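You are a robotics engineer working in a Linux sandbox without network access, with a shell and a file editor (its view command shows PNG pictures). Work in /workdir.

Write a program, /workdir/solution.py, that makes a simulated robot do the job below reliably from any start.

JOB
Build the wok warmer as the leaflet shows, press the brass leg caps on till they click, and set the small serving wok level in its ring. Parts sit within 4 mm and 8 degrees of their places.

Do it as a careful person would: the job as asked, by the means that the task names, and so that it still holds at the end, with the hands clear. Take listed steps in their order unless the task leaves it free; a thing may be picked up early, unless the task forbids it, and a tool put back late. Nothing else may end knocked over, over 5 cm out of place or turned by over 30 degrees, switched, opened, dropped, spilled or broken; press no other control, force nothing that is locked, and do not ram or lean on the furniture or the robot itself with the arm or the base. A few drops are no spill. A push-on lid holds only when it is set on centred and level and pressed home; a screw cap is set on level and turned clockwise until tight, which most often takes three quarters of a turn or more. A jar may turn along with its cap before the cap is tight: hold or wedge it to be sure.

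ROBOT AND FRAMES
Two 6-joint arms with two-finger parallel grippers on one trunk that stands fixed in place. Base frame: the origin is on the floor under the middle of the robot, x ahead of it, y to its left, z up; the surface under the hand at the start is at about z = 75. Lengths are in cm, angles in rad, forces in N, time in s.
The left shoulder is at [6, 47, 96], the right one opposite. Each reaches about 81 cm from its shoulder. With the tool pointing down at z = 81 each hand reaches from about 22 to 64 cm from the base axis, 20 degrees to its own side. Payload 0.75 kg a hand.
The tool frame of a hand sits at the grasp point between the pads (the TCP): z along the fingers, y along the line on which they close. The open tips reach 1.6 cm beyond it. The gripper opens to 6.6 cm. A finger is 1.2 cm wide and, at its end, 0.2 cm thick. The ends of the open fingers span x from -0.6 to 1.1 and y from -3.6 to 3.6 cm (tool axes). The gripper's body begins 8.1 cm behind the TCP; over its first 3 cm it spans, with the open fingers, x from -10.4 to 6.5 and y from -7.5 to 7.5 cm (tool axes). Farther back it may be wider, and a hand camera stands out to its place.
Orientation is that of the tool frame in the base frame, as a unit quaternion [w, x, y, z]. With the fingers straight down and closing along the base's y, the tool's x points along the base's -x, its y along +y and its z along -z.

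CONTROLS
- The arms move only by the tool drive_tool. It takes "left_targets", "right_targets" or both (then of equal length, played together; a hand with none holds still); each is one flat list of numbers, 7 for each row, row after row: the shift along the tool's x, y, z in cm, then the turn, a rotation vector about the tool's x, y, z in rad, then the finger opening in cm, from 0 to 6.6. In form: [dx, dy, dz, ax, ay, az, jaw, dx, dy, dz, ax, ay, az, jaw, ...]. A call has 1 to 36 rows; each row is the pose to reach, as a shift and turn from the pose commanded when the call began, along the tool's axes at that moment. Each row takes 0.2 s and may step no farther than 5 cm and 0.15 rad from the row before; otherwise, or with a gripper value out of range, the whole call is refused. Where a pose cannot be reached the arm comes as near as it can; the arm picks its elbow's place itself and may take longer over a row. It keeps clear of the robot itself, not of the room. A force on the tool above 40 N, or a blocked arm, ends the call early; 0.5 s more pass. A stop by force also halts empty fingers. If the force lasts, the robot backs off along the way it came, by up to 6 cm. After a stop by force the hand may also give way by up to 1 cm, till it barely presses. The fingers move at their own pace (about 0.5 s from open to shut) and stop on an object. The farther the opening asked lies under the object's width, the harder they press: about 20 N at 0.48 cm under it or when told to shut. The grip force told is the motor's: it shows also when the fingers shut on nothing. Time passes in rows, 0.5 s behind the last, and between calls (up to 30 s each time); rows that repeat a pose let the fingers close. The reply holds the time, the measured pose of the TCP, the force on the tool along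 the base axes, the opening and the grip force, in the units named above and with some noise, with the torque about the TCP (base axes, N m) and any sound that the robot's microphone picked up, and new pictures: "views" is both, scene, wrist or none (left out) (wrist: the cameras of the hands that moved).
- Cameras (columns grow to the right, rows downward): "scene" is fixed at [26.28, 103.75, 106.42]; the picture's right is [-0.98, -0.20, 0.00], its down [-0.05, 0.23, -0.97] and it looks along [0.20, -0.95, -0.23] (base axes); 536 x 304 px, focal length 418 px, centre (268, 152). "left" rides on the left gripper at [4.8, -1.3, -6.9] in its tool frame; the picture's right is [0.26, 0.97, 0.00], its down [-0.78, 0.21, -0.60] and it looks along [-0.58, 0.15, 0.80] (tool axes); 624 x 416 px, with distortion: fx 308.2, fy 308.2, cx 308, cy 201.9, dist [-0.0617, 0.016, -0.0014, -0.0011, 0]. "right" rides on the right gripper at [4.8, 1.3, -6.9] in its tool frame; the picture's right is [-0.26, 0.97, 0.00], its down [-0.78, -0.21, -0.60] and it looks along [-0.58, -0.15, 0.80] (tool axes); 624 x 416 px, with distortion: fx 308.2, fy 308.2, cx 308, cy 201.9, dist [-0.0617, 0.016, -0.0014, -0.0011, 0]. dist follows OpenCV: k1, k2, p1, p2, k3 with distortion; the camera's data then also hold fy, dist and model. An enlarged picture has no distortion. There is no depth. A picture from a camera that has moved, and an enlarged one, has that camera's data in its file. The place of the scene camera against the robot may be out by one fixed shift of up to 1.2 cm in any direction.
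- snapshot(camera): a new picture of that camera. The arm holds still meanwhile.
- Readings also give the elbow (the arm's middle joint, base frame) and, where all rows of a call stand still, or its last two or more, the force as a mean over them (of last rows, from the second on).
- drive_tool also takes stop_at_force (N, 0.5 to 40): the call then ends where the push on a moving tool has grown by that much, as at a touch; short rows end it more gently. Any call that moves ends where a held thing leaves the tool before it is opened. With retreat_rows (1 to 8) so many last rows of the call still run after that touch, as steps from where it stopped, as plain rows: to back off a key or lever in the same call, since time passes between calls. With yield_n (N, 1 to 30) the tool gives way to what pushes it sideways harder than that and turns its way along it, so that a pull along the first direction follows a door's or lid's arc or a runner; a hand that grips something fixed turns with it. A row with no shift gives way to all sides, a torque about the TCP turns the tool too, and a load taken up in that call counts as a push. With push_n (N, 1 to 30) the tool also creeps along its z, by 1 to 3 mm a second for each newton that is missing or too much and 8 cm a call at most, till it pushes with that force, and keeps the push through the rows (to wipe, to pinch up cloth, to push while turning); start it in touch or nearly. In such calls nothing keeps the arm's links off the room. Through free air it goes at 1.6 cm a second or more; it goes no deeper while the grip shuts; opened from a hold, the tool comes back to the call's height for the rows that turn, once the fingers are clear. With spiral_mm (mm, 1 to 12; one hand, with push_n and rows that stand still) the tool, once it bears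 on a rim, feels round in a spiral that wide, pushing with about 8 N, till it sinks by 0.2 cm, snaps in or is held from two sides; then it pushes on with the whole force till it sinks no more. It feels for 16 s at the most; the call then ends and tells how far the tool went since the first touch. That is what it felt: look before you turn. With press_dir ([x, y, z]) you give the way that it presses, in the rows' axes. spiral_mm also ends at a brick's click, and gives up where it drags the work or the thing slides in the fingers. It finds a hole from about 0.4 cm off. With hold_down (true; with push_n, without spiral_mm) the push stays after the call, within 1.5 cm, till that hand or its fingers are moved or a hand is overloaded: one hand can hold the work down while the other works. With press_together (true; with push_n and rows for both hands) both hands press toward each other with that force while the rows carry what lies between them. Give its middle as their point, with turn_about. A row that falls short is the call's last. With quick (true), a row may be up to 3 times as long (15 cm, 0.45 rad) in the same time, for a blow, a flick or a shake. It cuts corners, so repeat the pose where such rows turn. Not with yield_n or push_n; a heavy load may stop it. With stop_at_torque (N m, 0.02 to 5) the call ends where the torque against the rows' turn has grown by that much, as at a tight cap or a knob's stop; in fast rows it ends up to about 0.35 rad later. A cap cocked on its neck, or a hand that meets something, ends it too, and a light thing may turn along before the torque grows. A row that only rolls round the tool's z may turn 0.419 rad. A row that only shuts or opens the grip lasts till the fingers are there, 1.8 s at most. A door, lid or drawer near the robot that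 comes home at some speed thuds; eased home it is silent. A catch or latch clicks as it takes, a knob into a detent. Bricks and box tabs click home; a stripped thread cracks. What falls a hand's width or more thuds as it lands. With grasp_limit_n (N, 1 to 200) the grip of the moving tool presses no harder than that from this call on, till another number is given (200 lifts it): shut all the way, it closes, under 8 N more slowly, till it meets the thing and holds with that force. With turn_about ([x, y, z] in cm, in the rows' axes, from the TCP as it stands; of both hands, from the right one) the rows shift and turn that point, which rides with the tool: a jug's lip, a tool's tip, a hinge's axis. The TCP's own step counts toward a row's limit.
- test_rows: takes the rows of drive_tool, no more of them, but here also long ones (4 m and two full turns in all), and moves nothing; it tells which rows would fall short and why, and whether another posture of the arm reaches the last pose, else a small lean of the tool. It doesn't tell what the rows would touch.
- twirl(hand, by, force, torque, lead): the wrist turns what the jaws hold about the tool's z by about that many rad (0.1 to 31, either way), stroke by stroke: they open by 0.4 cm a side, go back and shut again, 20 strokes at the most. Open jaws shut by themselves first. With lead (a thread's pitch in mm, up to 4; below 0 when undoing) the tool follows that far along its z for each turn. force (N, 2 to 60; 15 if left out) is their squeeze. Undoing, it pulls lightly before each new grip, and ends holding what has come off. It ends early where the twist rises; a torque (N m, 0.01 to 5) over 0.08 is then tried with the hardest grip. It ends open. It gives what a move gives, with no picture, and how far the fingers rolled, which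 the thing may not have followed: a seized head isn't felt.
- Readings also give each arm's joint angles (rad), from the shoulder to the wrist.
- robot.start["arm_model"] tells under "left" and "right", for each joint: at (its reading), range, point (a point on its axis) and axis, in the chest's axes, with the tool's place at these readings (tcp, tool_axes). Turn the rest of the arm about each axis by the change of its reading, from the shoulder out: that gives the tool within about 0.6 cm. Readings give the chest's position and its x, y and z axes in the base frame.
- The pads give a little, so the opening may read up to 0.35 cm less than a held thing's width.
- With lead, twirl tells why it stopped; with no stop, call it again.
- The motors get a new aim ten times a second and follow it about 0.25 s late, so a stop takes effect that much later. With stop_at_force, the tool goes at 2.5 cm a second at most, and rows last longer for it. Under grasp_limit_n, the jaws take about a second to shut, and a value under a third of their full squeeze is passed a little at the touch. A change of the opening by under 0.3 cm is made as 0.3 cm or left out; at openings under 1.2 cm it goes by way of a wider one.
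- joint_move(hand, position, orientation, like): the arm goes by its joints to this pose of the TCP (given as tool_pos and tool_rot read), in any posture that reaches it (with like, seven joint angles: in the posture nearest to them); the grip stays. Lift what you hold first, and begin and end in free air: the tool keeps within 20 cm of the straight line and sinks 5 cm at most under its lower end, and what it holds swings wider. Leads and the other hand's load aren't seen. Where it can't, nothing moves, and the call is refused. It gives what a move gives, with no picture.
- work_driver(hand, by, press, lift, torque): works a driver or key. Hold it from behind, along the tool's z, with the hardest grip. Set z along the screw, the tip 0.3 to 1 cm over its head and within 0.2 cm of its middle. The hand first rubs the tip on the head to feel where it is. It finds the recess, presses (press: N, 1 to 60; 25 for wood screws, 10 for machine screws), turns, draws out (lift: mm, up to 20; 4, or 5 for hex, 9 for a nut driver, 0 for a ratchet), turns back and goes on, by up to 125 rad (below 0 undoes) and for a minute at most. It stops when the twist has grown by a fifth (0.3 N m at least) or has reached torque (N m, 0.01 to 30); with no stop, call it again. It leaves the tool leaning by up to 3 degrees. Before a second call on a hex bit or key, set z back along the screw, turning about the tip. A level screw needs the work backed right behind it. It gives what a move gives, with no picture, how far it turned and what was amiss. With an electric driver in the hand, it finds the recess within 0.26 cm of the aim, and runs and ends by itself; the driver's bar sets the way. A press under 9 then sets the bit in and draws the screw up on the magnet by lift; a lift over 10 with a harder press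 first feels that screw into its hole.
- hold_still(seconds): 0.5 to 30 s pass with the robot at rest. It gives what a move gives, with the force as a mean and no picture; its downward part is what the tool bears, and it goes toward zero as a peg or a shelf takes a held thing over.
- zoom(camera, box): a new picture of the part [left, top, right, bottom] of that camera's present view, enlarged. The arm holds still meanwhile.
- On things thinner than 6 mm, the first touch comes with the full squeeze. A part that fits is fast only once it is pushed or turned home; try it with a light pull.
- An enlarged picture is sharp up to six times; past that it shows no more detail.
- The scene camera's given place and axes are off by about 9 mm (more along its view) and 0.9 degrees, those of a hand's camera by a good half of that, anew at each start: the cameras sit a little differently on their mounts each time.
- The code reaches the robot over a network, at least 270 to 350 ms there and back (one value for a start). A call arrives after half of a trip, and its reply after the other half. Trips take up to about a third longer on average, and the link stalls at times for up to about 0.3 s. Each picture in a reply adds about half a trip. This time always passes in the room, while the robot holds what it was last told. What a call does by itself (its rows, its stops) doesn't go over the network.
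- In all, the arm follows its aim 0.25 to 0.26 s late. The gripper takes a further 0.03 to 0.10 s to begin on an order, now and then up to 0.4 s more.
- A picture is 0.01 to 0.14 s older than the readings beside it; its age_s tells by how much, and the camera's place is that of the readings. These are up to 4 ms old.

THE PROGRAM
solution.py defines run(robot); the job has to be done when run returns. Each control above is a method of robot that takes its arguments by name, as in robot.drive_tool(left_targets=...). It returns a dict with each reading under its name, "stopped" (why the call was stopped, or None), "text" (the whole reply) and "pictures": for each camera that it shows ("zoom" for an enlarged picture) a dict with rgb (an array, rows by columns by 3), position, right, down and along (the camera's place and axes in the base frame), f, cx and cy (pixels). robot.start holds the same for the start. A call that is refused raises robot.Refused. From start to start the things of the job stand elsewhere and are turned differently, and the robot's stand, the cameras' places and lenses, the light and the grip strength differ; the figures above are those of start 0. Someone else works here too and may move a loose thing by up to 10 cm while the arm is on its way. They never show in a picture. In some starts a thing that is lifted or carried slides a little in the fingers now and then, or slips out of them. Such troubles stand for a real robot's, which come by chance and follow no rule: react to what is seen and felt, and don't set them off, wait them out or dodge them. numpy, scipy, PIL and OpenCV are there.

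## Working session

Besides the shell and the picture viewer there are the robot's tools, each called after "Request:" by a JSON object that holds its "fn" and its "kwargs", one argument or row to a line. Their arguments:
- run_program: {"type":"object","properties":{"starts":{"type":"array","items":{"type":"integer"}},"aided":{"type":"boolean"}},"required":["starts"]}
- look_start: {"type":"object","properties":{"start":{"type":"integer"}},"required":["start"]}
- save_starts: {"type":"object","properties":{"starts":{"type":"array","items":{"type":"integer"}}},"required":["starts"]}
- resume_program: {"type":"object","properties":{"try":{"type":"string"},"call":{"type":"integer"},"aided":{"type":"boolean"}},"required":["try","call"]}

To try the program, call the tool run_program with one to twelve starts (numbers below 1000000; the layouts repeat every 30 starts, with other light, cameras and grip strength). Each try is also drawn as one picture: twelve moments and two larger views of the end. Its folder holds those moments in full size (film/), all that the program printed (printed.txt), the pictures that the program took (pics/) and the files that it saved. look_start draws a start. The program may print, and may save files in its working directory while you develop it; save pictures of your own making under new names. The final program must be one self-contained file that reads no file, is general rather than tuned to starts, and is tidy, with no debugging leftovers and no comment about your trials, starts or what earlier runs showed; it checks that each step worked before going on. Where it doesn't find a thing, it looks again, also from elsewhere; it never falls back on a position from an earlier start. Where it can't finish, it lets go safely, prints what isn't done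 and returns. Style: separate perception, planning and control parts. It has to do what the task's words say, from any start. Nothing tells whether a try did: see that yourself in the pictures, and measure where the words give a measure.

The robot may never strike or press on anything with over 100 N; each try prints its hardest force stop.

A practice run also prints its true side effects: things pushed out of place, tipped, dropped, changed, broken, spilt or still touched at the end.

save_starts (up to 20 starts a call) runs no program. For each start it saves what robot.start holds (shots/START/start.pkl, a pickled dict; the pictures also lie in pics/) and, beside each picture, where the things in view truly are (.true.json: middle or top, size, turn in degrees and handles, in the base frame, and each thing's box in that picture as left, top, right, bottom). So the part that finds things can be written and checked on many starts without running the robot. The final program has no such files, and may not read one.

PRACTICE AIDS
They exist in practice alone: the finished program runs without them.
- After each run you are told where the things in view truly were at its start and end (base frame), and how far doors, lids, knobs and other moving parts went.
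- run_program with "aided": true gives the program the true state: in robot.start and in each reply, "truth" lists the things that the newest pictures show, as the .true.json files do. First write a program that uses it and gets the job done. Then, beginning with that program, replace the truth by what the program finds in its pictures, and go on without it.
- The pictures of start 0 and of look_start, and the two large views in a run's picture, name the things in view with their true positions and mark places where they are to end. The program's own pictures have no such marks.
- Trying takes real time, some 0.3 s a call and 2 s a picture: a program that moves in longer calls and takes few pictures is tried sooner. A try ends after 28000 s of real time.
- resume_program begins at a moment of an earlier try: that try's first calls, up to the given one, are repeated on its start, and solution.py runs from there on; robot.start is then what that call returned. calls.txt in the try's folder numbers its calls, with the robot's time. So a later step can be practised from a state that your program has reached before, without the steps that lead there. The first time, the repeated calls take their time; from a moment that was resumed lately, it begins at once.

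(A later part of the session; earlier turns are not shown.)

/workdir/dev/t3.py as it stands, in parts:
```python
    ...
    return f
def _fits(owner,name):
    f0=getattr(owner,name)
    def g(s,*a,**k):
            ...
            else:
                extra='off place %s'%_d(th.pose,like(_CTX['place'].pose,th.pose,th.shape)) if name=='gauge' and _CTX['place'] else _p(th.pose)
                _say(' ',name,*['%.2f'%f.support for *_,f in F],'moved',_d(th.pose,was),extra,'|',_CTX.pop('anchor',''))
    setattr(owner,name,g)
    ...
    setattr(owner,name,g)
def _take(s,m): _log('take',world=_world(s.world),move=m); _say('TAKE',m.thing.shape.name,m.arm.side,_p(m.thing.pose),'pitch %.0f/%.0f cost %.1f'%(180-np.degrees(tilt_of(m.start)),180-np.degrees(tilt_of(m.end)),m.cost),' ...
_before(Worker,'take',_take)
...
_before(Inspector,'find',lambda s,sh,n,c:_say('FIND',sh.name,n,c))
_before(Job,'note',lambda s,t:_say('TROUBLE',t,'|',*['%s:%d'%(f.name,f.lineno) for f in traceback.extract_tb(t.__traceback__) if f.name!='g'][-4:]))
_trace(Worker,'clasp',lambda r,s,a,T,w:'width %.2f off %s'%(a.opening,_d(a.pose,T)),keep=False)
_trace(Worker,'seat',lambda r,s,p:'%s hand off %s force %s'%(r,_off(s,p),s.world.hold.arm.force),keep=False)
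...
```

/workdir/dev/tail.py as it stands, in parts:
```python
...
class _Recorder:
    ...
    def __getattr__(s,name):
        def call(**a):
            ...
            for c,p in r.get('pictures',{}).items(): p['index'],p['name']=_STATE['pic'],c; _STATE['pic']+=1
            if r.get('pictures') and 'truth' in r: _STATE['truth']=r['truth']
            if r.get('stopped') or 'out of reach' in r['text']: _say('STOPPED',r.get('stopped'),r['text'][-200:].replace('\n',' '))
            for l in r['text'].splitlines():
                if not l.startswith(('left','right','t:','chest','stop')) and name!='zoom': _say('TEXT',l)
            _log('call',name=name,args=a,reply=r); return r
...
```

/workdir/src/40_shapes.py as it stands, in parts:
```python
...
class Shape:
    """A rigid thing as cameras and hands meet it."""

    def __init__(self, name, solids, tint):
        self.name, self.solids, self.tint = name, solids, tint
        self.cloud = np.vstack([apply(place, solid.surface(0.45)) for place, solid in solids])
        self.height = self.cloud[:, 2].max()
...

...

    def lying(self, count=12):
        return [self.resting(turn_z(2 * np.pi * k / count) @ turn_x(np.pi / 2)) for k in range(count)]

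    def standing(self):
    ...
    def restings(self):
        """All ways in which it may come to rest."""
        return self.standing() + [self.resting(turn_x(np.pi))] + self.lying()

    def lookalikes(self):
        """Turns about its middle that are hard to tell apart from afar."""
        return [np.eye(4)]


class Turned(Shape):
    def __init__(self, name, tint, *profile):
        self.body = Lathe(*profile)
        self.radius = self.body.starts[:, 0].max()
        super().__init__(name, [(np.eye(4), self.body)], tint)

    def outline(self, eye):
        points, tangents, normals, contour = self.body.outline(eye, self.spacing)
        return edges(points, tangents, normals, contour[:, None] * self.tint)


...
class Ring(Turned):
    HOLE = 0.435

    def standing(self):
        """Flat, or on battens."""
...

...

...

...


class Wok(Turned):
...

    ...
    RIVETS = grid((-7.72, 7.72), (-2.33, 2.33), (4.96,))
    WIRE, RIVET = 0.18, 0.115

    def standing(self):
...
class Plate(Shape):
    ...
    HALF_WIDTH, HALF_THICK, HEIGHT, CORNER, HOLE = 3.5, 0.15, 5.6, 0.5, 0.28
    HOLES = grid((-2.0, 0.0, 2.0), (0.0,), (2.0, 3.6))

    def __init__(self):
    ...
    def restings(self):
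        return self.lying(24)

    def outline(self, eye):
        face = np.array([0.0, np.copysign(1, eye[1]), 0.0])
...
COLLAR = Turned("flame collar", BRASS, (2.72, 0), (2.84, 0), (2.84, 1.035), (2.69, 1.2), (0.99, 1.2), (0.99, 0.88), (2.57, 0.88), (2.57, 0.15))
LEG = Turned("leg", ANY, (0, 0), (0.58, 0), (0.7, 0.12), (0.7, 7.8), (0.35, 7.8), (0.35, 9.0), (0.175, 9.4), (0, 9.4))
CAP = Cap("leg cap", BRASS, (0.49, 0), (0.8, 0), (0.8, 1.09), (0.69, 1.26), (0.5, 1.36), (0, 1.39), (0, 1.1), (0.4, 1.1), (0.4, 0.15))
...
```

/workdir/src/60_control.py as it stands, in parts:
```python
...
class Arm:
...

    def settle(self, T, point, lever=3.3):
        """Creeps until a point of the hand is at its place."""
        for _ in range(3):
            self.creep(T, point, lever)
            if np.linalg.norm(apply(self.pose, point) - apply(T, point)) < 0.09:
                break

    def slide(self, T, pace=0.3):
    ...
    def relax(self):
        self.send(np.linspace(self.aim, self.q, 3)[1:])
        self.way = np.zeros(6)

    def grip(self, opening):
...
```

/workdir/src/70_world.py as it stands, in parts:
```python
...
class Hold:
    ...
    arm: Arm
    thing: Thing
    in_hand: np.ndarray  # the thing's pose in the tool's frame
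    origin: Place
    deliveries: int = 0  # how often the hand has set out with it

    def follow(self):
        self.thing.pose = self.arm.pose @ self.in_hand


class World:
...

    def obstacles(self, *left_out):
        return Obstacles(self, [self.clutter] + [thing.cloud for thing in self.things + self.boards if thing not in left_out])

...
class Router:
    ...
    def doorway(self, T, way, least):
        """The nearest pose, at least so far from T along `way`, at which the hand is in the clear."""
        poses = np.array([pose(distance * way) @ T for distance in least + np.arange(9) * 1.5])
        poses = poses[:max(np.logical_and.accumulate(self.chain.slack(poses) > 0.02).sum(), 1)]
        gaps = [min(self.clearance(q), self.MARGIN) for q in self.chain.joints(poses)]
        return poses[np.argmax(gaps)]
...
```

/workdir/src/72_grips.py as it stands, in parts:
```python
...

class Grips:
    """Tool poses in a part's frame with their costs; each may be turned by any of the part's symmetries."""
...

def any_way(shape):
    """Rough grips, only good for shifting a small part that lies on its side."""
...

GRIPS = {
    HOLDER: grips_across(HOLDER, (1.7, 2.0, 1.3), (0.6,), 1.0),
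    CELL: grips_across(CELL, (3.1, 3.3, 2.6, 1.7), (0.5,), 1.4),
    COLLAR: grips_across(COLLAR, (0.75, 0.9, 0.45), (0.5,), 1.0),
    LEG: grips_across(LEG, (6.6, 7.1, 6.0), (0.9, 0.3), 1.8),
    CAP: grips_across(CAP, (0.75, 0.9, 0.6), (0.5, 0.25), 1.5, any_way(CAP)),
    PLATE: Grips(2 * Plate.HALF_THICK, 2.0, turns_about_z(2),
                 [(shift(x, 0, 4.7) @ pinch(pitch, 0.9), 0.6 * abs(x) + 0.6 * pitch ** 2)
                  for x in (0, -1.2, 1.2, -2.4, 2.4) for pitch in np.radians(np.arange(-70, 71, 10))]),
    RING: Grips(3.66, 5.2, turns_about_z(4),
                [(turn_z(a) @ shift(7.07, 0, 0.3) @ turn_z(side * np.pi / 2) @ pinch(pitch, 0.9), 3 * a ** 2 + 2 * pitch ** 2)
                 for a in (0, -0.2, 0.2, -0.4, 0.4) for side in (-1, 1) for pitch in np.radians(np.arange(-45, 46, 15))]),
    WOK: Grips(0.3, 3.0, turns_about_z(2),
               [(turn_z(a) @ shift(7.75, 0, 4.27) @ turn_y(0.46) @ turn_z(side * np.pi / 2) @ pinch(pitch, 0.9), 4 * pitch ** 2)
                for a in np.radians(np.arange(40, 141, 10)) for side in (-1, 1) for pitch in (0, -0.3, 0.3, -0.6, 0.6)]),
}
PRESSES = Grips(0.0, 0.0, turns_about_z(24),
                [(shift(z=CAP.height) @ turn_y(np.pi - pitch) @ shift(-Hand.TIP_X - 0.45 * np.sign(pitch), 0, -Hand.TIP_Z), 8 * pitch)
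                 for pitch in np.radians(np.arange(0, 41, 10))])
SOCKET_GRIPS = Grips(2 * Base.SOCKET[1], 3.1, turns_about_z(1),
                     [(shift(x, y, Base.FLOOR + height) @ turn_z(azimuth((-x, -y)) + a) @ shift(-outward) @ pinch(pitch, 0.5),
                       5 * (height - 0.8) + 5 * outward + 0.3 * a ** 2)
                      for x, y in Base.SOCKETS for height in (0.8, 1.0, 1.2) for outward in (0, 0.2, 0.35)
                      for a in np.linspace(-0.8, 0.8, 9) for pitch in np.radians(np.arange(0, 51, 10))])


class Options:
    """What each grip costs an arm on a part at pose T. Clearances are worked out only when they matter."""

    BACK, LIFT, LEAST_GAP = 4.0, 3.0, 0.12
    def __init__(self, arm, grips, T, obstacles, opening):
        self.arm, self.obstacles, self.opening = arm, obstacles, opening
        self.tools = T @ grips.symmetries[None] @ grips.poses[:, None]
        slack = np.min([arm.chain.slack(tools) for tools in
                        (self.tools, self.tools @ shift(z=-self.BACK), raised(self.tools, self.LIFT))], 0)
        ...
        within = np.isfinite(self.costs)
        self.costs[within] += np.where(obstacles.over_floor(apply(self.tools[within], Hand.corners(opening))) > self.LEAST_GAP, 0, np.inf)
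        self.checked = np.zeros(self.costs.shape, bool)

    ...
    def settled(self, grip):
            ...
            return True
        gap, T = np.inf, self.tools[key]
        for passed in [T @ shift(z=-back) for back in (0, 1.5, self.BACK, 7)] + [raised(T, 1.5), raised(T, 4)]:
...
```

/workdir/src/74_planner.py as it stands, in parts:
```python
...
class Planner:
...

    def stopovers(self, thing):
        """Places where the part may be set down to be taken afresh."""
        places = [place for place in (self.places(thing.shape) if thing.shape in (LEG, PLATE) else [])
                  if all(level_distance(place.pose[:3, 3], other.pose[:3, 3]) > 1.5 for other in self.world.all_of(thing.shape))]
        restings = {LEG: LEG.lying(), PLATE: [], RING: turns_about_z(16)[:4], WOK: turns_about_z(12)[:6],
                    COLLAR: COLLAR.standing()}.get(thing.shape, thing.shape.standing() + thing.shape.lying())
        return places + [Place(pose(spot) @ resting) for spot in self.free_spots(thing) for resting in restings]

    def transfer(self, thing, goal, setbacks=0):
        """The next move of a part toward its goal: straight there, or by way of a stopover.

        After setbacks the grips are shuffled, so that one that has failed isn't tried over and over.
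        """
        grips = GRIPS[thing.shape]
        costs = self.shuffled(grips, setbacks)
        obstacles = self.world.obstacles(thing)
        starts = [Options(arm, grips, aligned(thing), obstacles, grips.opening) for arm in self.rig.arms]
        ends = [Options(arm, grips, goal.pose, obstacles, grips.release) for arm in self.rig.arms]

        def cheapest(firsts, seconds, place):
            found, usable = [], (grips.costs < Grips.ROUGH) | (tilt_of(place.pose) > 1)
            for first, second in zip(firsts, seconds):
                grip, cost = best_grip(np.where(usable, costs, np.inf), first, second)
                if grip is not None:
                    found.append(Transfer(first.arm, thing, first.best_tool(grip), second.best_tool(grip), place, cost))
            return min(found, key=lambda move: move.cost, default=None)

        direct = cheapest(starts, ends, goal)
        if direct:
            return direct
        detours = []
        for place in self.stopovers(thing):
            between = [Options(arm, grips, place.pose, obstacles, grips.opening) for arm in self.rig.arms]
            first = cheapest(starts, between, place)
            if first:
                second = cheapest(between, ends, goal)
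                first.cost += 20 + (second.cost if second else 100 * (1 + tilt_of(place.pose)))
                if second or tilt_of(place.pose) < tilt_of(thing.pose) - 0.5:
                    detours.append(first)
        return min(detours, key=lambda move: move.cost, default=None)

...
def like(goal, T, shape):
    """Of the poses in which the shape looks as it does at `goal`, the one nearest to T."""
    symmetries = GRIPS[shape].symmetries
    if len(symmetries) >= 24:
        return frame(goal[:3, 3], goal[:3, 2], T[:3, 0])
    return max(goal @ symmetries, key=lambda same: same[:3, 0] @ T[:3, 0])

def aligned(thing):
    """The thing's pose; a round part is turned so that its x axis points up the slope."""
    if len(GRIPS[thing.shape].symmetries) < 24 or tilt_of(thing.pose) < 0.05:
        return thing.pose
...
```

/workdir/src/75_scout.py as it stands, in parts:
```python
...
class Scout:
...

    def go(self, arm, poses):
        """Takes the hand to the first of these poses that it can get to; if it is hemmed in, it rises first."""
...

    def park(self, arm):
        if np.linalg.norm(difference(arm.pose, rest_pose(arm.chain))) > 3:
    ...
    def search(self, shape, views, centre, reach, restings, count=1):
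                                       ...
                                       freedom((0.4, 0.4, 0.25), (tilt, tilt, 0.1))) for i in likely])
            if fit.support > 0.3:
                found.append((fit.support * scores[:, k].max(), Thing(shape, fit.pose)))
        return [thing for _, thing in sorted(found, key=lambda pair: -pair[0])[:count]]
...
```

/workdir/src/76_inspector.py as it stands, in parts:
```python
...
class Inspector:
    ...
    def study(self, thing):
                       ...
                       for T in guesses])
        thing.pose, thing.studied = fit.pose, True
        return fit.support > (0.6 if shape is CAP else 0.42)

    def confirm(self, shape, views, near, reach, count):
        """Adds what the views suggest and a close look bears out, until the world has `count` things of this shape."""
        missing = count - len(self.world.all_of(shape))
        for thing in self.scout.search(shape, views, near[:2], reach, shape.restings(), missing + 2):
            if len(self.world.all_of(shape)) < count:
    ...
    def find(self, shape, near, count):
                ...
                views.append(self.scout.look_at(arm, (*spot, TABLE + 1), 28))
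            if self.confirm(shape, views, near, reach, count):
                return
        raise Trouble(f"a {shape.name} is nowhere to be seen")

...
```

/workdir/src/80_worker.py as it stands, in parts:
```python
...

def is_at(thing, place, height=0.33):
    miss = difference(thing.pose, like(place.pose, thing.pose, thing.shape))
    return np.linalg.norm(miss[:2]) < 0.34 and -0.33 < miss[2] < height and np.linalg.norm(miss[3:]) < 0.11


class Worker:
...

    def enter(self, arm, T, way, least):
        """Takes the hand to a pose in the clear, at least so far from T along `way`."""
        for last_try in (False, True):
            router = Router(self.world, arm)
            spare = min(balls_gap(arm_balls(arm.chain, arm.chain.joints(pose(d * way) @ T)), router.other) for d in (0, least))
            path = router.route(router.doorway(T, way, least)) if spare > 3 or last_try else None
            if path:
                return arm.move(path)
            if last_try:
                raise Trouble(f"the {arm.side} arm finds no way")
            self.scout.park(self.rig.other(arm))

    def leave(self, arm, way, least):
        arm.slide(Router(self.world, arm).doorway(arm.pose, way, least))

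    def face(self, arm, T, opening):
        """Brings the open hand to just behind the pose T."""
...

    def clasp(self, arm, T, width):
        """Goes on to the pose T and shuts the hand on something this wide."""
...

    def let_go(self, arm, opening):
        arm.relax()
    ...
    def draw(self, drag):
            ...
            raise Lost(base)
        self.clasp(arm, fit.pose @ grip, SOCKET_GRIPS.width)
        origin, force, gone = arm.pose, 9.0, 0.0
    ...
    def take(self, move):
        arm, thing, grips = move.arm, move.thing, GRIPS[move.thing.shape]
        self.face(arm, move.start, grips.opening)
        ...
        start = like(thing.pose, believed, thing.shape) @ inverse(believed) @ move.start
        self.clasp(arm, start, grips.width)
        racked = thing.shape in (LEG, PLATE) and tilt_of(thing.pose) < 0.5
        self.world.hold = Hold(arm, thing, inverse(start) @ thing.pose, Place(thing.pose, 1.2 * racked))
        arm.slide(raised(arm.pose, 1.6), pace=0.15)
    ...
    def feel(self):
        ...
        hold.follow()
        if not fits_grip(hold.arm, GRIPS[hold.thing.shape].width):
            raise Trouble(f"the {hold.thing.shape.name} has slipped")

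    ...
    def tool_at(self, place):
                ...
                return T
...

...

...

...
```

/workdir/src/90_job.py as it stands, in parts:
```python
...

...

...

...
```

```bash
cd /workdir/dev; cp -r ../src ../src_024; cat > _e.py <<'E'
from ed import *
# ---- control
sub('src/60_control.py',
'''    def settle(self, T, point, lever=3.3):
        """Creeps until a point of the hand is at its place."""
        for _ in range(3):
            self.creep(T, point, lever)
            if np.linalg.norm(apply(self.pose, point) - apply(T, point)) < 0.09:
                break
''','''    def settle(self, T, point, lever=3.3, within=0.09, blocked=np.inf):
        """Creeps until a point of the hand is at its place, unless it stays `blocked` far off; tells how far off it is."""
        for _ in range(3):
            self.creep(T, point, lever)
            miss = np.linalg.norm(apply(self.pose, point) - apply(T, point))
            if not within < miss < blocked:
                break
        return miss
''',
'''        self.send(np.linspace(self.aim, self.q, 3)[1:])
        self.way = np.zeros(6)
''','''        """Stops pushing: no aim is left farther from its joint than friction holds."""
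        eased = np.clip(self.aim, self.q - self.BAND, self.q + self.BAND)
        if np.abs(eased - self.aim).max() > 0.001:
            self.send(np.linspace(self.aim, eased, 5)[1:])
''')
# ---- shapes
sub('src/40_shapes.py',
'''    """A rigid thing as cameras and hands meet it."""

    def __init__(self, name, solids, tint):
        self.name, self.solids, self.tint = name, solids, tint
''','''    """A rigid thing as cameras and hands meet it. It is the same after each `FOLD`th part of a turn about z."""

    FOLD = 1

    def __init__(self, name, solids, tint):
        self.name, self.solids, self.tint = name, solids, tint
        self.symmetries = turns_about_z(self.FOLD)
''',
'''    def lying(self, count=12):
        return [self.resting(turn_z(2 * np.pi * k / count) @ turn_x(np.pi / 2)) for k in range(count)]
''','''    def lying(self, count=12, tilt=np.pi / 2):
        return [self.resting(turned @ turn_x(tilt)) for turned in turns_about_z(count)]
''',
'''        """All ways in which it may come to rest."""
        return self.standing() + [self.resting(turn_x(np.pi))] + self.lying()
''','''        """The ways in which it may come to rest on a flat floor."""
        return self.standing() + [self.resting(turn_x(np.pi))] + self.lying()

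    def leanings(self):
        """The ways in which it may come to rest against something."""
        return self.lying(8, 0.35) + self.lying(12, 0.8)
''',
'''class Turned(Shape):
    def __init__''','''class Turned(Shape):
    FOLD = 24

    def __init__''',
'''    def outline(self, eye):
        points, tangents, normals, contour = self.body.outline(eye, self.spacing)
        return edges(points, tangents, normals, contour[:, None] * self.tint)
''','''    def lookalikes(self):
        return [np.eye(4), turn_x(np.pi)]

    def outline(self, eye):
        points, tangents, normals, contour = self.body.outline(eye, self.spacing)
        return edges(points, tangents, normals, contour[:, None] * self.tint)


class Leg(Turned):
    def restings(self):
        return self.standing() + self.lying(6, 0.2) + self.lying(36)

    def leanings(self):
        return self.lying(14, 0.42) + self.lying(22, 0.7) + self.lying(28, 1.0) + self.lying(34, 1.3)
''',
'''    HOLE = 0.435

    def standing''','''    FOLD, HOLE = 4, 0.435

    def standing''',
'''    WIRE, RIVET = 0.18, 0.115
''','''    FOLD, WIRE, RIVET = 2, 0.18, 0.115
''',
'''    HOLES = grid((-2.0, 0.0, 2.0), (0.0,), (2.0, 3.6))
''','''    FOLD, HOLES = 2, grid((-2.0, 0.0, 2.0), (0.0,), (2.0, 3.6))
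''',
'''        return self.lying(24)

''','''        return self.lying(24)[:12] + self.lying(24, 0)[:12]

    def leanings(self):
        return [self.resting(turned @ turn_x(tilt) @ on_edge) for turned in turns_about_z(20) for tilt in (0.3, 0.65, 1.0, 1.3)
                for on_edge in (np.eye(4), turn_y(np.pi / 2))]

''',
'LEG = Turned("leg"','LEG = Leg("leg"')
# ---- world
sub('src/70_world.py',
'''    thing: Thing
    in_hand: np.ndarray''','''    thing: Thing
    grips: "Grips"
    in_hand: np.ndarray''',
'''    def follow(self):
        self.thing.pose = self.arm.pose @ self.in_hand
''','''    def follow(self):
        self.thing.pose = self.arm.pose @ self.in_hand
''',
'''    def obstacles(self, *left_out):
''','''    def has_room_for(self, thing):
        """Whether nothing that is known already takes up the middle of this thing."""
        blocks = [(place, solid) for place, solid in self.solids(thing) if isinstance(solid, Hull)]
        return (all(solid.distance(apply(inverse(place), thing.centre)) > -0.15 for place, solid in blocks)
                and all(np.linalg.norm(other.centre - thing.centre) > 1.2 for other in self.all_of(thing.shape) if other is not thing))

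    def obstacles(self, *left_out):
''',
'''        """The nearest pose, at least so far from T along `way`, at which the hand is in the clear."""
        poses = np.array([pose(distance * way) @ T for distance in least + np.arange(9) * 1.5])
        poses = poses[:max(np.logical_and.accumulate(self.chain.slack(poses) > 0.02).sum(), 1)]
''','''        """The nearest pose, at least so far from T along `way` if the arm reaches so far, at which the hand is in the clear."""
        distances = np.r_[np.arange(0, least, 0.5), least + np.arange(9) * 1.5]
        poses = np.array([pose(distance * way) @ T for distance in distances])
        slack = self.chain.slack(poses)
        reached = np.logical_and.accumulate(slack > min(slack[0] - 0.01, 0.02)).sum()
        poses = poses[min((distances < least).sum(), reached - 1):reached]
''')
# ---- scout
between('src/75_scout.py','    def go(self, arm, poses):','    def park(','''    def travel(self, arm, poses):
        """Takes the hand to the first of these poses that it finds a way to; if it is hemmed in, it rises first."""
        router = Router(self.world, arm)
        path = next(filter(None, map(router.route, poses)), None)
        if not path and poses and router.clearance(arm.q) < Router.MARGIN:
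            jaw, arm.jaw = arm.jaw, min(arm.jaw, arm.opening)
            arm.move([router.above(arm.q, 6)], pace=0.3)
            arm.jaw = jaw
            path = next(filter(None, map(router.route, poses)), None)
        if not path:
            raise Trouble(f"the {arm.side} arm finds no way")
        arm.move(path)

    def go(self, arm, poses):
        """Takes the open hand to the first of these poses that is in the clear."""
        if not self.world.is_loaded(arm):
            arm.jaw = Hand.WIDEST
        self.travel(arm, list(islice(filter(Router(self.world, arm).allows, poses), 12)))

''')
sub('src/75_scout.py',
'''            if fit.support > 0.3:
                found''','''            if fit.support > 0.3 and self.world.has_room_for(Thing(shape, fit.pose)):
                found''')
# ---- grips
between('src/72_grips.py','class Grips:','def any_way','''def graze(pitch):
    """A hand in the x-z plane whose lowest corner is just over the origin."""
    corner = max(Hand.FINGER.corners[:4], key=lambda corner: -apply(pinch(pitch, 0), corner)[2])
    return pose(0.14 * UP - apply(pinch(pitch, 0), corner * (1, 0, 1))) @ pinch(pitch, 0)


class Grips:
    """Tool poses in a part's frame with their costs; each may be turned by any of the part's symmetries.

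    `shallow` grips are for a flat part on the floor: the fingertips have to be down on the floor as they shut.
    """

    ROUGH = 5.0

    def __init__(self, shape, width, opening, choices, shallow=False):
        self.shape, self.width, self.opening, self.shallow = shape, width, opening, shallow
        self.release = min(width + 1.2, opening)
        self.poses, self.costs = (np.array(a) for a in zip(*choices))


def grips_across(shape, heights, bites, room, others=()):
    """Across a turned part; earlier heights and bites are the better ones."""
    pitches = np.radians(np.r_[0:60:10, 60:180:15])
    return [Grips(shape, 2 * shape.radius, min(2 * shape.radius + room, Hand.WIDEST),
                  [(shift(z=height) @ pinch(pitch, bite), 0.3 * i + 0.5 * j + 0.6 * min(pitch ** 2, 2))
                   for i, height in enumerate(heights) for j, bite in enumerate(bites) for pitch in np.r_[pitches, -pitches[1:]]]
                  + list(others))]


def ring_grips(hand):
    return [(turn_z(a) @ shift(7.07) @ turn_z(side * np.pi / 2) @ hand(pitch), 3 * a ** 2 + 2 * pitch ** 2)
            for a in (0, -0.2, 0.2, -0.4, 0.4) for side in (-1, 1) for pitch in np.radians(np.arange(-45, 46, 15))]


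''')
between('src/72_grips.py','GRIPS = {','class Options','''GRIPS = {
    HOLDER: grips_across(HOLDER, (1.7, 2.0, 1.3), (0.6,), 1.0),
    CELL: grips_across(CELL, (3.1, 3.3, 2.6, 1.7), (0.5,), 1.4),
    COLLAR: grips_across(COLLAR, (0.75, 0.9, 0.45), (0.5,), 1.0),
    LEG: grips_across(LEG, (6.6, 7.1, 6.0), (0.9, 0.3, 0.15), 1.8),
    CAP: grips_across(CAP, (0.75, 0.9, 0.6), (0.5, 0.25), 1.5, any_way(CAP)),
    PLATE: [Grips(PLATE, 2 * Plate.HALF_THICK, 2.0,
                  [(shift(x, 0, 4.7) @ pinch(pitch, 0.9), 0.6 * abs(x) + 0.6 * pitch ** 2)
                   for x in (0, -1.2, 1.2, -2.4, 2.4) for pitch in np.radians(np.arange(-70, 71, 10))]),
            Grips(PLATE, Plate.HEIGHT, Hand.WIDEST,
                  [(pose(PLATE.middle) @ turn_x(np.pi / 2) @ turned @ shift(z=-Plate.HALF_THICK) @ graze(pitch), 2 + 2 * pitch ** 2)
                   for turned in turns_about_z(2) for pitch in np.radians(np.arange(-55, 56, 5))], shallow=True)],
    RING: [Grips(RING, 3.66, 5.2, ring_grips(lambda pitch: shift(z=0.3) @ pinch(pitch, 0.9))),
           Grips(RING, 3.66, 5.2, [(T, cost + 3) for T, cost in ring_grips(graze)], shallow=True)],
    WOK: [Grips(WOK, 0.3, 3.0,
                [(turn_z(a) @ shift(7.75, 0, 4.27) @ turn_y(0.46) @ turn_z(side * np.pi / 2) @ pinch(pitch, 0.9), 4 * pitch ** 2)
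                 for a in np.radians(np.arange(40, 141, 10)) for side in (-1, 1) for pitch in (0, -0.3, 0.3, -0.6, 0.6)])],
}
PRESSES = Grips(CAP, 0.0, 0.0,
                [(shift(z=CAP.height) @ turn_y(np.pi - pitch) @ shift(-Hand.TIP_X - 0.45 * np.sign(pitch), 0, -Hand.TIP_Z), 8 * pitch)
                 for pitch in np.radians(np.arange(0, 41, 10))])
SOCKET_GRIPS = Grips(BASE, 2 * Base.SOCKET[1], 3.1,
                     [(shift(x, y, Base.FLOOR + height) @ turn_z(azimuth((-x, -y)) + a) @ shift(-outward) @ pinch(pitch, 0.5),
                       5 * (height - 0.8) + 5 * outward + 0.3 * a ** 2)
                      for x, y in Base.SOCKETS for height in (0.8, 1.0, 1.2) for outward in (0, 0.2, 0.35)
                      for a in np.linspace(-0.8, 0.8, 9) for pitch in np.radians(np.arange(0, 51, 10))])


''')
sub('src/72_grips.py',
'''        self.arm, self.obstacles, self.opening = arm, obstacles, opening
        self.tools = T @ grips.symmetries[None] @ grips.poses[:, None]
''','''        self.arm, self.grips, self.obstacles, self.opening = arm, grips, obstacles, opening
        self.tools = T @ grips.shape.symmetries[None] @ grips.poses[:, None]
''')
E
python _e.py; cat ../shots/0/pics/*.true.json 2>/dev/null | head -c 1200; ls ../shots/0 ../shots/0/pics; cat pl1.py | head -30
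```

```text
{"time_s": 0.0, "things": [{"name": "iron warmer base", "centre": [43.5, 17.0, 76.1], "size": [19.6, 19.6, 2.2], "yaw": 16.0, "tilt": 0, "foot_top_z": [75.0, 77.2], "box": [206, 62, 379, 220]}, {"name": "burner holder", "centre": [41.6, -2.5, 77.2], "size": [5.7, 5.7, 2.6], "yaw": -87.0, "tilt": 0, "foot_top_z": [75.9, 78.5], "box": [69, 74, 142, 122]}, {"name": "blue fuel cell", "centre": [42.0, -11.4, 77.6], "size": [5.0, 5.0, 3.4], "yaw": -87.0, "tilt": 0, "foot_top_z": [75.9, 79.3], "box": [-23, 63, 49, 125]}, {"name": "brass flame collar", "centre": [35.4, -20.5, 76.5], "size": [5.8, 5.8, 1.2], "yaw": 162.0, "tilt": 0, "foot_top_z": [75.9, 77.1]}, {"name": "green wind plate", "centre": [52.2, -4.0, 78.7], "size": [7.0, 0.3, 5.6], "yaw": 3.0, "tilt": 0, "foot_top_z": [75.9, 81.5]}, {"name": "green wind plate", "centre": [52.5, -10.9, 78.7], "size": [7.0, 0.3, 5.6], "yaw": 3.0, "tilt": 0, "foot_top_z": [75.9, 81.5]}, {"name": "green wind plate", "centre": [52.8, -17.9, 78.7], "size": [7.0, 0.3, 5.6], "yaw": 3.0, "tilt": 0, "foot_top_z": [75.9, 81.5]}, {"name": "warmer leg", "centre": [61.1, -1.5, 80.6], "size": [1.4, 1.4, 9.4], "yaw": -87.0, "tilt": 0, "foot_top_z": [75.9, 85.3]../shots/0:
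pics
start.pkl

../shots/0/pics:
000_left.json
000_left.png
000_left.true.json
000_right.json
000_right.png
000_right.true.json
000_scene.json
000_scene.png
000_scene.true.json
from sv import *
def loadworld(s):
    W=pickle.load(open('/workdir/dev/world_%d.pkl'%s,'rb'));st=pickle.load(open('/workdir/shots/%d/start.pkl'%s,'rb'));rig=FakeRig(st);w=World()
    w.place_base(W['things'][0][1]);G=globals()
    w.things+=[Thing(G[n] if isinstance(G.get(n),Shape) else None,T) for n,T in W['things'][1:]]
    w.boards=[Thing(b,T) for b,T in zip((PARTS_BOARD,WOK_BOARD),W['boards'])];w.clutter,w.front,w.back,w.unknown_top=W['clutter'],W['front'],W['back'],TABLE
    return rig,w
if __name__=='__main__':
  for s in map(int,sys.argv[1].split(',')):
    rig,w=loadworld(s);pl=Planner(rig,w);t0=time.time();print(s,P(w.base.pose),end=' ')
    for n in range(4):
        d=pl.drag()
        if not d: break
        print('|',d.arm.side,d.way[:2].round(2),d.length.round(1),'pitch %.0f z %.2f'%(180-np.degrees(tilt_of(d.start)),d.start[2,3]),end=' ');w.place_base(pose(d.way*d.length)@w.base.pose)
    print('->',w.base.pose[:2,3].round(1),np.round([level_distance(w.base.centre,a.chain.shoulder) for a in rig.arms],1),'%.1fs'%(time.time()-t0))
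```

```bash
cd /workdir/dev; cat > _e.py <<'E'
from ed import *
sub('src/72_grips.py',
'''    """A hand in the x-z plane whose lowest corner is just over the origin."""
    corner = max(Hand.FINGER.corners[:4], key=lambda corner: -apply(pinch(pitch, 0), corner)[2])
    return pose(0.14 * UP - apply(pinch(pitch, 0), corner * (1, 0, 1))) @ pinch(pitch, 0)
''','''    """A hand in the x-z plane whose fingertips just touch z = 0."""
    return raised(pinch(pitch, 0), 0.52 * abs(np.sin(pitch)))
''',
'''        self.costs[within] += np.where(obstacles.over_floor(apply(self.tools[within], Hand.corners(opening))) > self.LEAST_GAP, 0, np.inf)
''','''        self.hovering = raised(self.tools, Grips.HOVER * grips.shallow)
        over_floor = obstacles.over_floor(apply(self.hovering[within], Hand.corners(opening)))
        self.costs[within] += np.where(over_floor > self.LEAST_GAP, 0, np.inf)
''',
'gap, T = np.inf, self.tools[key]','gap, T = np.inf, self.hovering[key]',
'''    ROUGH = 5.0
''','''    ROUGH, HOVER = 9.0, 0.25
''')
sub('src/74_planner.py',
'''    thing: Thing
    start: np.ndarray
    end: np.ndarray''','''    thing: Thing
    grips: Grips
    start: np.ndarray
    end: np.ndarray''',
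'symmetries = GRIPS[shape].symmetries\n    if len(symmetries) >= 24:','if shape.FOLD == Turned.FOLD:',
'max(goal @ symmetries,','max(goal @ shape.symmetries,',
'if len(GRIPS[thing.shape].symmetries) < 24 or','if thing.shape.FOLD < Turned.FOLD or')
between('src/74_planner.py','    def stopovers(self','    def press(self','''    def stopovers(self, thing):
        """Places where the part may be set down to be taken afresh: in its sockets or slots, or on a free spot."""
        shape = thing.shape
        places = [place for place in (self.places(shape) if shape in (LEG, PLATE) else [])
                  if all(level_distance(place.pose[:3, 3], other.pose[:3, 3]) > 1.5 for other in self.world.all_of(shape))]
        if shape is PLATE:
            places += [Place(place.local @ shape.resting(turn_y(a)), place.mouth, place.base)
                       for place in self.places(shape) if self.is_vacant(place, shape) for a in (-np.pi / 2, np.pi / 2)]
        restings = {LEG: LEG.lying(), PLATE: PLATE.lying(), RING: turns_about_z(16)[:4], WOK: turns_about_z(12)[:6]}
        return places + [Place(pose(spot) @ resting) for spot in self.free_spots(thing)
                         for resting in restings.get(shape) or shape.restings()]

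    def transfer(self, thing, goal, setbacks=0):
        """The next move of a part toward its goal: straight there, or by way of a stopover.

        After setbacks the grips are shuffled, so that one that has failed isn't tried over and over.
        """
        obstacles = self.world.obstacles(thing)
        costs = {grips: self.shuffled(grips, setbacks) for grips in GRIPS[thing.shape]}

        def options(T, open_wide):
            return [Options(arm, grips, T, obstacles, grips.opening if open_wide else grips.release)
                    for grips in costs for arm in self.rig.arms]

        def cheapest(firsts, seconds, place):
            found = []
            for first, second in zip(firsts, seconds):
                usable = (first.grips.costs < Grips.ROUGH) | (tilt_of(place.pose) > 1)
                grip, cost = best_grip(np.where(usable, costs[first.grips], np.inf), first, second)
                if grip is not None:
                    found.append(Transfer(first.arm, thing, first.grips, first.best_tool(grip), second.best_tool(grip), place, cost))
            return min(found, key=lambda move: move.cost, default=None)

        starts, ends = options(aligned(thing), True), options(goal.pose, False)
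        direct = cheapest(starts, ends, goal)
        if direct:
            return direct
        detours = []
        for place in self.stopovers(thing):
            between = options(place.pose, True)
            first = cheapest(starts, between, place)
            if first:
                second = cheapest(between, ends, goal)
                first.cost += 20 + (second.cost if second else 100 * (1 + tilt_of(place.pose)))
                is_new = tilt_of(place.pose) < tilt_of(thing.pose) - 0.5 or level_distance(place.pose[:3, 3], thing.centre) > 7
                if second or is_new:
                    detours.append(first)
        return min(detours, key=lambda move: move.cost, default=None)

    def outlet(self, hold, goals):
        """A move of the held part, just as it sits in the hand: to one of the goals, else back, else to any free spot."""
        thing, grips = hold.thing, hold.grips
        held = Grips(thing.shape, grips.width, grips.opening, [(inverse(hold.in_hand), 0.0)], grips.shallow)
        as_it_is = [Place(pose(spot + height * UP) @ thing.shape.resting(turned @ thing.pose)) for height in (0, 0.7, 1.5, 3)
                    for spot in self.free_spots(thing) for turned in turns_about_z(8)]
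        obstacles = self.world.obstacles(thing)
        for place in goals + ([hold.origin] + self.stopovers(thing)) * (hold.deliveries < 4) + as_it_is:
            ends = Options(hold.arm, held, place.pose, obstacles, grips.release)
            if best_grip(held.costs, ends)[0] is not None:
                return Transfer(hold.arm, thing, grips, hold.arm.pose, ends.best_tool(0), place, 0.0)
        raise Trouble(f"there is no place to put the {thing.shape.name} down")

''')
sub('src/74_planner.py','RING: turns_about_z(16)[:4], WOK: turns_about_z(12)[:6]}','RING: list(turns_about_z(16)[:4]), WOK: WOK.standing()}')
sub('src/76_inspector.py',
'''        thing.pose, thing.studied = fit.pose, True
''','''        cloud = apply(fit.pose, shape.cloud)
        sunk = (self.world.floor(cloud, -0.4) - cloud[:, 2]).max()
        thing.pose, thing.studied = raised(fit.pose, np.clip(sunk, 0, 0.5)), True
''',
'''    def confirm(self, shape, views, near, reach, count):''','''    def confirm(self, shape, views, near, reach, restings, count):''',
'reach, shape.restings(), missing + 2):','reach, restings, missing + 2):',
'''            if self.confirm(shape, views, near, reach, count):
                return
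''','''            if (self.confirm(shape, views, near, reach, shape.restings(), count)
                    or self.confirm(shape, views, near, 14, shape.leanings(), count)):
                return
''')
sub('src/80_worker.py',
'''def is_at(thing, place, height=0.33):
''','''def is_at(thing, place, height=0.33, slant=0.11):
''','np.linalg.norm(miss[3:]) < 0.11\n','np.linalg.norm(miss[3:]) < slant\n')
between('src/80_worker.py','    def enter(self','    def face(self','''    def enter(self, arm, T, way, least):
        """Takes the hand to a pose in the clear, at least so far from T along `way`; the other hand makes room if need be."""
        router = Router(self.world, arm)
        doorway = router.doorway(T, way, least)
        spare = min(balls_gap(arm_balls(arm.chain, q), router.other) for q in arm.chain.joints(np.array([T, doorway])))
        path = router.route(doorway) if spare > 3 else None
        if path:
            return arm.move(path)
        self.scout.park(self.rig.other(arm))
        self.scout.travel(arm, [Router(self.world, arm).doorway(T, way, least)])

    def leave(self, arm, way, least):
        arm.slide(Router(self.world, arm).doorway(arm.pose, way, least))

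''')
between('src/80_worker.py','    def clasp(self','    def let_go(','''    def clasp(self, arm, T, grips):
        """Goes on to the pose T and shuts the hand."""
        above = raised(T, Grips.HOVER * grips.shallow)
        arm.slide(above @ shift(z=-2.4))
        arm.settle(above @ shift(z=-1.7), self.TIPS)
        arm.creep(above @ shift(z=-0.8), self.TIPS)
        if arm.settle(above, self.TIPS, within=0.22, blocked=0.7) > 0.45:
            self.leave(arm, -T[:3, 2], Options.BACK)
            raise Trouble("a finger has met something")
        if grips.shallow:
            arm.push(raised(T, -0.15), -3 * UP)
        arm.grip(0)
        if not fits_grip(arm, grips.width):
            self.let_go(arm, grips.opening)
            raise Trouble("the fingers have shut on the wrong thing")

''')
sub('src/80_worker.py',
'self.clasp(arm, fit.pose @ grip, SOCKET_GRIPS.width)','self.clasp(arm, fit.pose @ grip, SOCKET_GRIPS)',
'move.arm, move.thing, GRIPS[move.thing.shape]','move.arm, move.thing, move.grips',
'''        self.clasp(arm, start, grips.width)
        racked = thing.shape in (LEG, PLATE) and tilt_of(thing.pose) < 0.5
        self.world.hold = Hold(arm, thing, inverse''','''        self.clasp(arm, start, grips)
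        racked = thing.shape in (LEG, PLATE) and np.ptp(thing.cloud[:, 2]) > 5.4
        self.world.hold = Hold(arm, thing, grips, inverse''',
'''        if not fits_grip(hold.arm, GRIPS[hold.thing.shape].width):
            raise''','''        if not fits_grip(hold.arm, hold.grips.width):
            raise''',
'obstacles.hand(T, arm.opening) > -0.1:','obstacles.hand(T, arm.opening) > -0.1 - Grips.HOVER * hold.grips.shallow:',
'''        underside = thing.cloud[thing.shape.cloud[:, 2] < 0.05]
        return apply(inverse(place.pose), underside)[:, 2].max() < place.mouth - 0.15 and is_at(thing, place, place.mouth)
''','''        levels = apply(like(place.pose, thing.pose, thing.shape), thing.shape.cloud)[:, 2]
        to_go = (thing.cloud[:, 2] - levels)[levels < levels.min() + 0.05]
        return to_go.max() < place.mouth - 0.15 and is_at(thing, place, place.mouth)
''',
'''            return self.lower(place, None, [0.3]) < 0.7
        height''','''            self.lower(place, None, [0.3])
            arm.relax()
            return self.lower(place, None) < 0.7
        height''',
'self.let_go(arm, GRIPS[thing.shape].release)','self.let_go(arm, hold.grips.release)',
'''    def check(self, move):
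        """Makes sure that the part has stayed in its place without the hand."""''','''    def check(self, move, slant):
        """Makes sure that the part has stayed in its place without the hand."""''',
'if not is_at(thing, move.place):','if not is_at(thing, move.place, slant=slant):')
between('src/80_worker.py','    def back_off(self',None,'''    def back_off(self):
        """Takes a hand that has run into trouble up into the clear. A part that has slipped is looked for along the way that it came."""
        hold = self.world.hold
        hold.follow()
        if fits_grip(hold.arm, hold.grips.width):
            hold.arm.relax()
            return self.leave(hold.arm, UP, 1.5)
        came = (hold.thing.pose - hold.origin.pose)[:3, 3] * (1, 1, 0)
        hold.thing.lost = True
        self.world.things.remove(hold.thing)
        try:
            self.let_go(hold.arm, hold.grips.opening)
        finally:
            hold.thing.pose = pose(-unit(came) * min(np.linalg.norm(came) / 2, 6)) @ hold.thing.pose
            self.world.things.append(hold.thing)
''')
sub('src/90_job.py',
'PARTS_BOARD.half + 11, 4):','PARTS_BOARD.half + 11, CAP.restings(), 4):',
'self.worker.check(move)','self.worker.check(move, slant=0.11 if self.setbacks < 3 else 0.135)')
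E
python _e.py
```

```text
(no output)
```

```bash
cd /workdir/dev; cat > _e.py <<'E'
from ed import *
sub('src/72_grips.py','ROUGH, HOVER = 9.0, 0.25','ROUGH, HOVER = 5.0, 0.25')
between('src/80_worker.py','        hold.thing.lost = True\n        self.world.things.remove',None,'''        hold.thing.pose, hold.thing.lost = pose(-unit(came) * min(np.linalg.norm(came) / 2, 6)) @ hold.thing.pose, True
        self.let_go(hold.arm, hold.grips.opening)
''')
sub('src/74_planner.py',
'other.pose[:3, 3]) > 1.5 for other in self.world.all_of(shape))]','other.centre) > 1.5 for other in self.world.all_of(shape))]',
'''                       for place in self.places(shape) if self.is_vacant(place, shape) for a in''','''                       for place in places for a in''')
sub('src/90_job.py',
'''    def next_move(self, shape, place):
''','''    def next_move(self, shape, place):
        """The cheapest move toward the place; stray parts are cleared away before those that are still in their racks."""
''','key=lambda move: move.cost)','key=lambda move: (not move.thing.studied, move.cost))')
sub('dev/t3.py',"lambda r,s,a,T,w:'width","lambda r,s,a,T,g:'width",
"""_p(th.pose)
                _say""","""_p(th.pose)+_true(th)
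                _say""",
"def _fits(owner,name):","""def _true(th):
    c=[t for t in _STATE['truth'] or [] if isinstance(t,dict) and t['name'].endswith(th.shape.name.split()[-1])]
    if not c: return ''
    t=min(c,key=lambda t:np.linalg.norm(t['centre']-th.centre)); return ' TRUE d%s tilt %s'%(np.round(th.centre-t['centre'],1),t['tilt'])
def _fits(owner,name):""",
"'pitch %.0f/%.0f cost %.1f'%(180-np.degrees(tilt_of(m.start)),180-np.degrees(tilt_of(m.end)),m.cost)","'pitch %.0f/%.0f cost %.1f'%(180-np.degrees(tilt_of(m.start)),180-np.degrees(tilt_of(m.end)),m.cost)+' shallow'*m.grips.shallow",
"def _take(s,m): _log('take',world=_world(s.world),move=m);","def _take(s,m): _log('take',world=_world(s.world),index=s.world.things.index(m.thing),start=m.start,end=m.end,side=m.arm.side);",
"_before(Job,'note'","""def _confirm(s,shape,views,near,reach,restings,count):
    _log('confirm',world=_world(s.world),shape=shape,views=views,near=near,reach=reach,restings=len(restings),count=count,truth=_STATE.get('all'))
_before(Inspector,'confirm',_confirm)
_trace(Scout,'search',lambda r,s,sh,v,c,re,rs,n=1:'-' if isinstance(sh,Board) else '%s %d %s'%(sh.name,len(rs),' '.join('%s t%.0f%s'%(t.centre.round(1),np.degrees(tilt_of(t.pose)),_true(t)) for t in r)),keep=False)
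_trace(Planner,'transfer',lambda r,s,t,g,n=0:'-' if r and r.cost<20 else 'detour' if r else (_log('noplan',world=_world(s.world),index=s.world.things.index(t),goal=g.local),'none')[1],keep=False)
_before(Job,'note'""")
sub('dev/tail.py',"if r.get('pictures') and 'truth' in r: _STATE['truth']=r['truth']","""if r.get('pictures') and 'truth' in r:
                tr=r['truth']['things'] if isinstance(r['truth'],dict) else r['truth']
                old=[t for t in _STATE['truth'] or [] if all(t['name']!=u['name'] or np.linalg.norm(np.subtract(t['centre'],u['centre']))>1.2 for u in tr) and _STATE['n']-t['n']<30]
                _STATE['all']=_STATE['truth']=[dict(t,n=_STATE['n']) for t in tr]+old""")
E
python _e.py
cat > chaos.py <<'E'
# ---- chaos: drops parts on the way ----
_CH=dict(rows=None,todo=False,p={HOLDER:.35,CELL:.35,COLLAR:.5,PLATE:.6,LEG:.5,RING:.7,CAP:.5,WOK:.3},rng=None,job=None)
def _arm_chaos(s,arm,way,least):
    h=s.world.hold
    if h and _CH['todo']: _CH.update(todo=False,rows=int(_CH['rng'].integers(0,11)),side=arm.side,width=arm.opening)
_before(Worker,'leave',_arm_chaos)
_call=Rig.call
def _chaos_call(s,name,**a):
    key=_CH.get('side','')+'_targets'
    if _CH['rows'] is None or name!='drive_tool' or key not in a or not _CH['job'].world.hold: return _call(s,name,**a)
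    R=np.reshape(a[key],(-1,7));k=_CH['rows']
    if k>=len(R)-1 and len(R)<5: _CH['rows']=max(k-len(R),0); return _call(s,name,**a)
    k=max(min(k,len(R)-2),0);_CH['rows']=None
    R=R[:k+4].copy();R[k:,6]=min(_CH['width']+.6,6.6)
    _call(s,name,**{key:R.ravel().tolist()});r=_call(s,name,**{key:[0.]*7})
    _say('CHAOS drop at row',k,'hand',r[_CH['side']+'_tool_pos']);r['stopped']='chaos';return r
Rig.call=_chaos_call
def _build(self):
    _CH['job']=self;_CH['rng']=np.random.default_rng(int(abs(self.world.base.pose[0,3])*1000));fails=[]
    for shape in DESIGN:
        for place in self.planner.places(shape):
            if not self.planner.is_vacant(place,shape): continue
            if shape is CAP and all(level_distance(place.pose[:3,3],t.centre)>1 for t in self.world.all_of(LEG)): continue
            if shape in(CAP,WOK) and 'wok ring' in fails or shape is RING and fails.count('leg')>1 or shape in(CELL,COLLAR) and fails: continue
            _CH['todo']=drop=_CH['rng'].random()<_CH['p'][shape];clicks=self.rig.clicks;t0=_STATE['t']
            try:
                thing=self.persist(self.mount,shape,place)
                if shape is CAP: self.persist(self.press,thing,clicks)
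                if drop: _say('RESULT ok',shape.name,self.setbacks,'%.0f s'%(_STATE['t']-t0))
            except Unfinished as e:
                _say('RESULT FAILED',shape.name,e);fails.append(shape.name);_CH.update(todo=False,rows=None);self.finish()
                self.world.things=[t for t in self.world.things if not t.lost or t.shape is BASE]
                stray=[t for t in self.world.loose(shape) if t.studied and shape is not CAP or t is _CH.get('last')]
                for t in stray: t.mounted=True
                if not stray: self.world.things.append(Thing(shape,shift(0,0,0),True))
    print('fails',fails)
Job.build=_build
_before(Inspector,'study',lambda s,t:_CH.update(last=t))
E
cat t3.py chaos.py > t4.py; cd ..; python dev/mk.py t4.py "Job.TRIES=5"; cat dev/pl2.py | head -30; cat dev/sv.py | head -30
```

```text
2761 lines
from pl1 import *
TRUE={0:[(26.7,-1,180)],2:[(46.4,-33,180)],6:[(26.5,-22,180)],11:[(27.9,-38.8,180)],25:[(65.9,-10,90)],26:[(50.2,-37,180),(65.9,-16.5,90)],27:[(27.4,-35,90),(65.6,-30,90)],28:[(33.5,-45,90)]}
for s in map(int,sys.argv[1].split(',')):
    rig,w=loadworld(s);pl=Planner(rig,w);t0=time.time();print(s,end=' ')
    for t in w.all_of(CAP):
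        c=t.centre.copy();c[2]=w.floor(c[None])[0];R=np.eye(4)
        for x,y,a in TRUE.get(s,[]):
            if level_distance(c,(x,y))<2: R=CAP.resting(turn_z(np.random.rand()*6.3)@turn_x(np.radians(a)))
        t.pose=pose(c)@R
    for n in range(4):
        d=pl.drag()
        if not d: break
        w.place_base(pose(d.way*d.length)@w.base.pose)
    for shape in DESIGN:
        if len(sys.argv)>2 and shape not in (CAP,WOK):
            for t,pc in zip(w.all_of(shape),pl.places(shape)): t.pose,t.mounted=pc.pose,True
            continue
        print(shape.name.split()[-1],end=':')
        for place in pl.places(shape):
            for k in range(4):
                M=[m for m in (pl.transfer(t,place) for t in w.all_of(shape) if not t.mounted) if m]
                if not M: print('FAIL',end=' ');break
                m=min(M,key=lambda m:m.cost);m.thing.pose=m.place.pose
                print('%s%.0f/%.0f(%.0f)'%(m.arm.side[0].upper(),180-np.degrees(tilt_of(m.start)),180-np.degrees(tilt_of(m.end)),m.cost),end=' ' if m.place is place else '>')
                if m.place is place: m.thing.mounted=True;break
    print('%.0fs'%(time.time()-t0),flush=True)
from data import *
class FakeArm:
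    def __init__(s,side,st): s.side=side;s.chain=Kinematics(side,st)
class FakeRig:
    def __init__(s,st): s.left,s.right=s.arms=(FakeArm('left',st),FakeArm('right',st))
def offline(s,verbose=True):
    E,T,b=dataset(s);st=pickle.load(open('/workdir/shots/%d/start.pkl'%s,'rb'));rig=FakeRig(st);w=World();sc=Scout(rig,w);w.place_base(b)
    V=[E[k] for k in E if k[0] in 'ab']+[E['c1'],E['c2']];t0=time.time()
    B=sc.search(PARTS_BOARD,V,(48,b[1,3]-28),16,PARTS_BOARD.standing())[0].pose;w.boards.append(Thing(PARTS_BOARD,on_table(*B[:2,3],yaw_of(B))));w.front,w.back=B[0,3]-21.5,B[0,3]+21.5
    ok=sc.take_stock(V,w.boards[0],{CELL: 1, COLLAR: 1, HOLDER: 1, PLATE: 3, LEG: 4, CAP: 4});sc.find_clutter(V)
    V=[E['w0'],E['w1']];B=sc.search(WOK_BOARD,V,(B[0,3],b[1,3]+28),(5,16),WOK_BOARD.standing())[0].pose;w.boards.append(Thing(WOK_BOARD,on_table(*B[:2,3],yaw_of(B))))
    ok2=sc.take_stock(V,w.boards[1],{RING:1,WOK:1});w.unknown_top=TABLE
    off=b[:3,3]-true_pose([t for t in T if 'base' in t['name']][0])[1][:3,3];out=[]
    for th in w.things[1:]:
        c=[t for t in T if t['name'] in NAME and globals()[NAME[t['name']]] is th.shape];t=min(c,key=lambda t:np.linalg.norm(th.centre-t['centre']));e=th.centre-t['centre']
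        dt=np.degrees(tilt_of(th.pose))-t['tilt'];dy=np.degrees(wrap(yaw_of(th.pose)-np.radians(t['yaw']),np.pi/2 if th.shape is RING else np.pi)) if th.shape in(RING,WOK,PLATE) else 0
        if np.linalg.norm(e[:2])>1.1 or abs(e[2])>.4 or abs(dt)>6 or abs(dy)>4: out.append('%s at %s err %s dtilt %.0f dyaw %.0f'%(th.shape.name,th.centre.round(1),e.round(1),dt,dy))
    if verbose: print(s,ok,ok2,len(w.things),'clutter',len(w.clutter)//2,w.clutter[:,1].max(initial=-99)-w.boards[0].pose[1,3],'%.0fs'%(time.time()-t0),out,flush=True)
    return rig,w
if __name__=='__main__':
    for s in map(int,sys.argv[1].split(',')):
        rig,w=offline(s)
        pickle.dump(dict(things=[([k for k,v in globals().items() if v is t.shape][0],t.pose) for t in w.things],boards=[b.pose for b in w.boards],clutter=w.clutter,front=w.front,back=w.back),open('world_%d.pkl'%s,'wb'))
```

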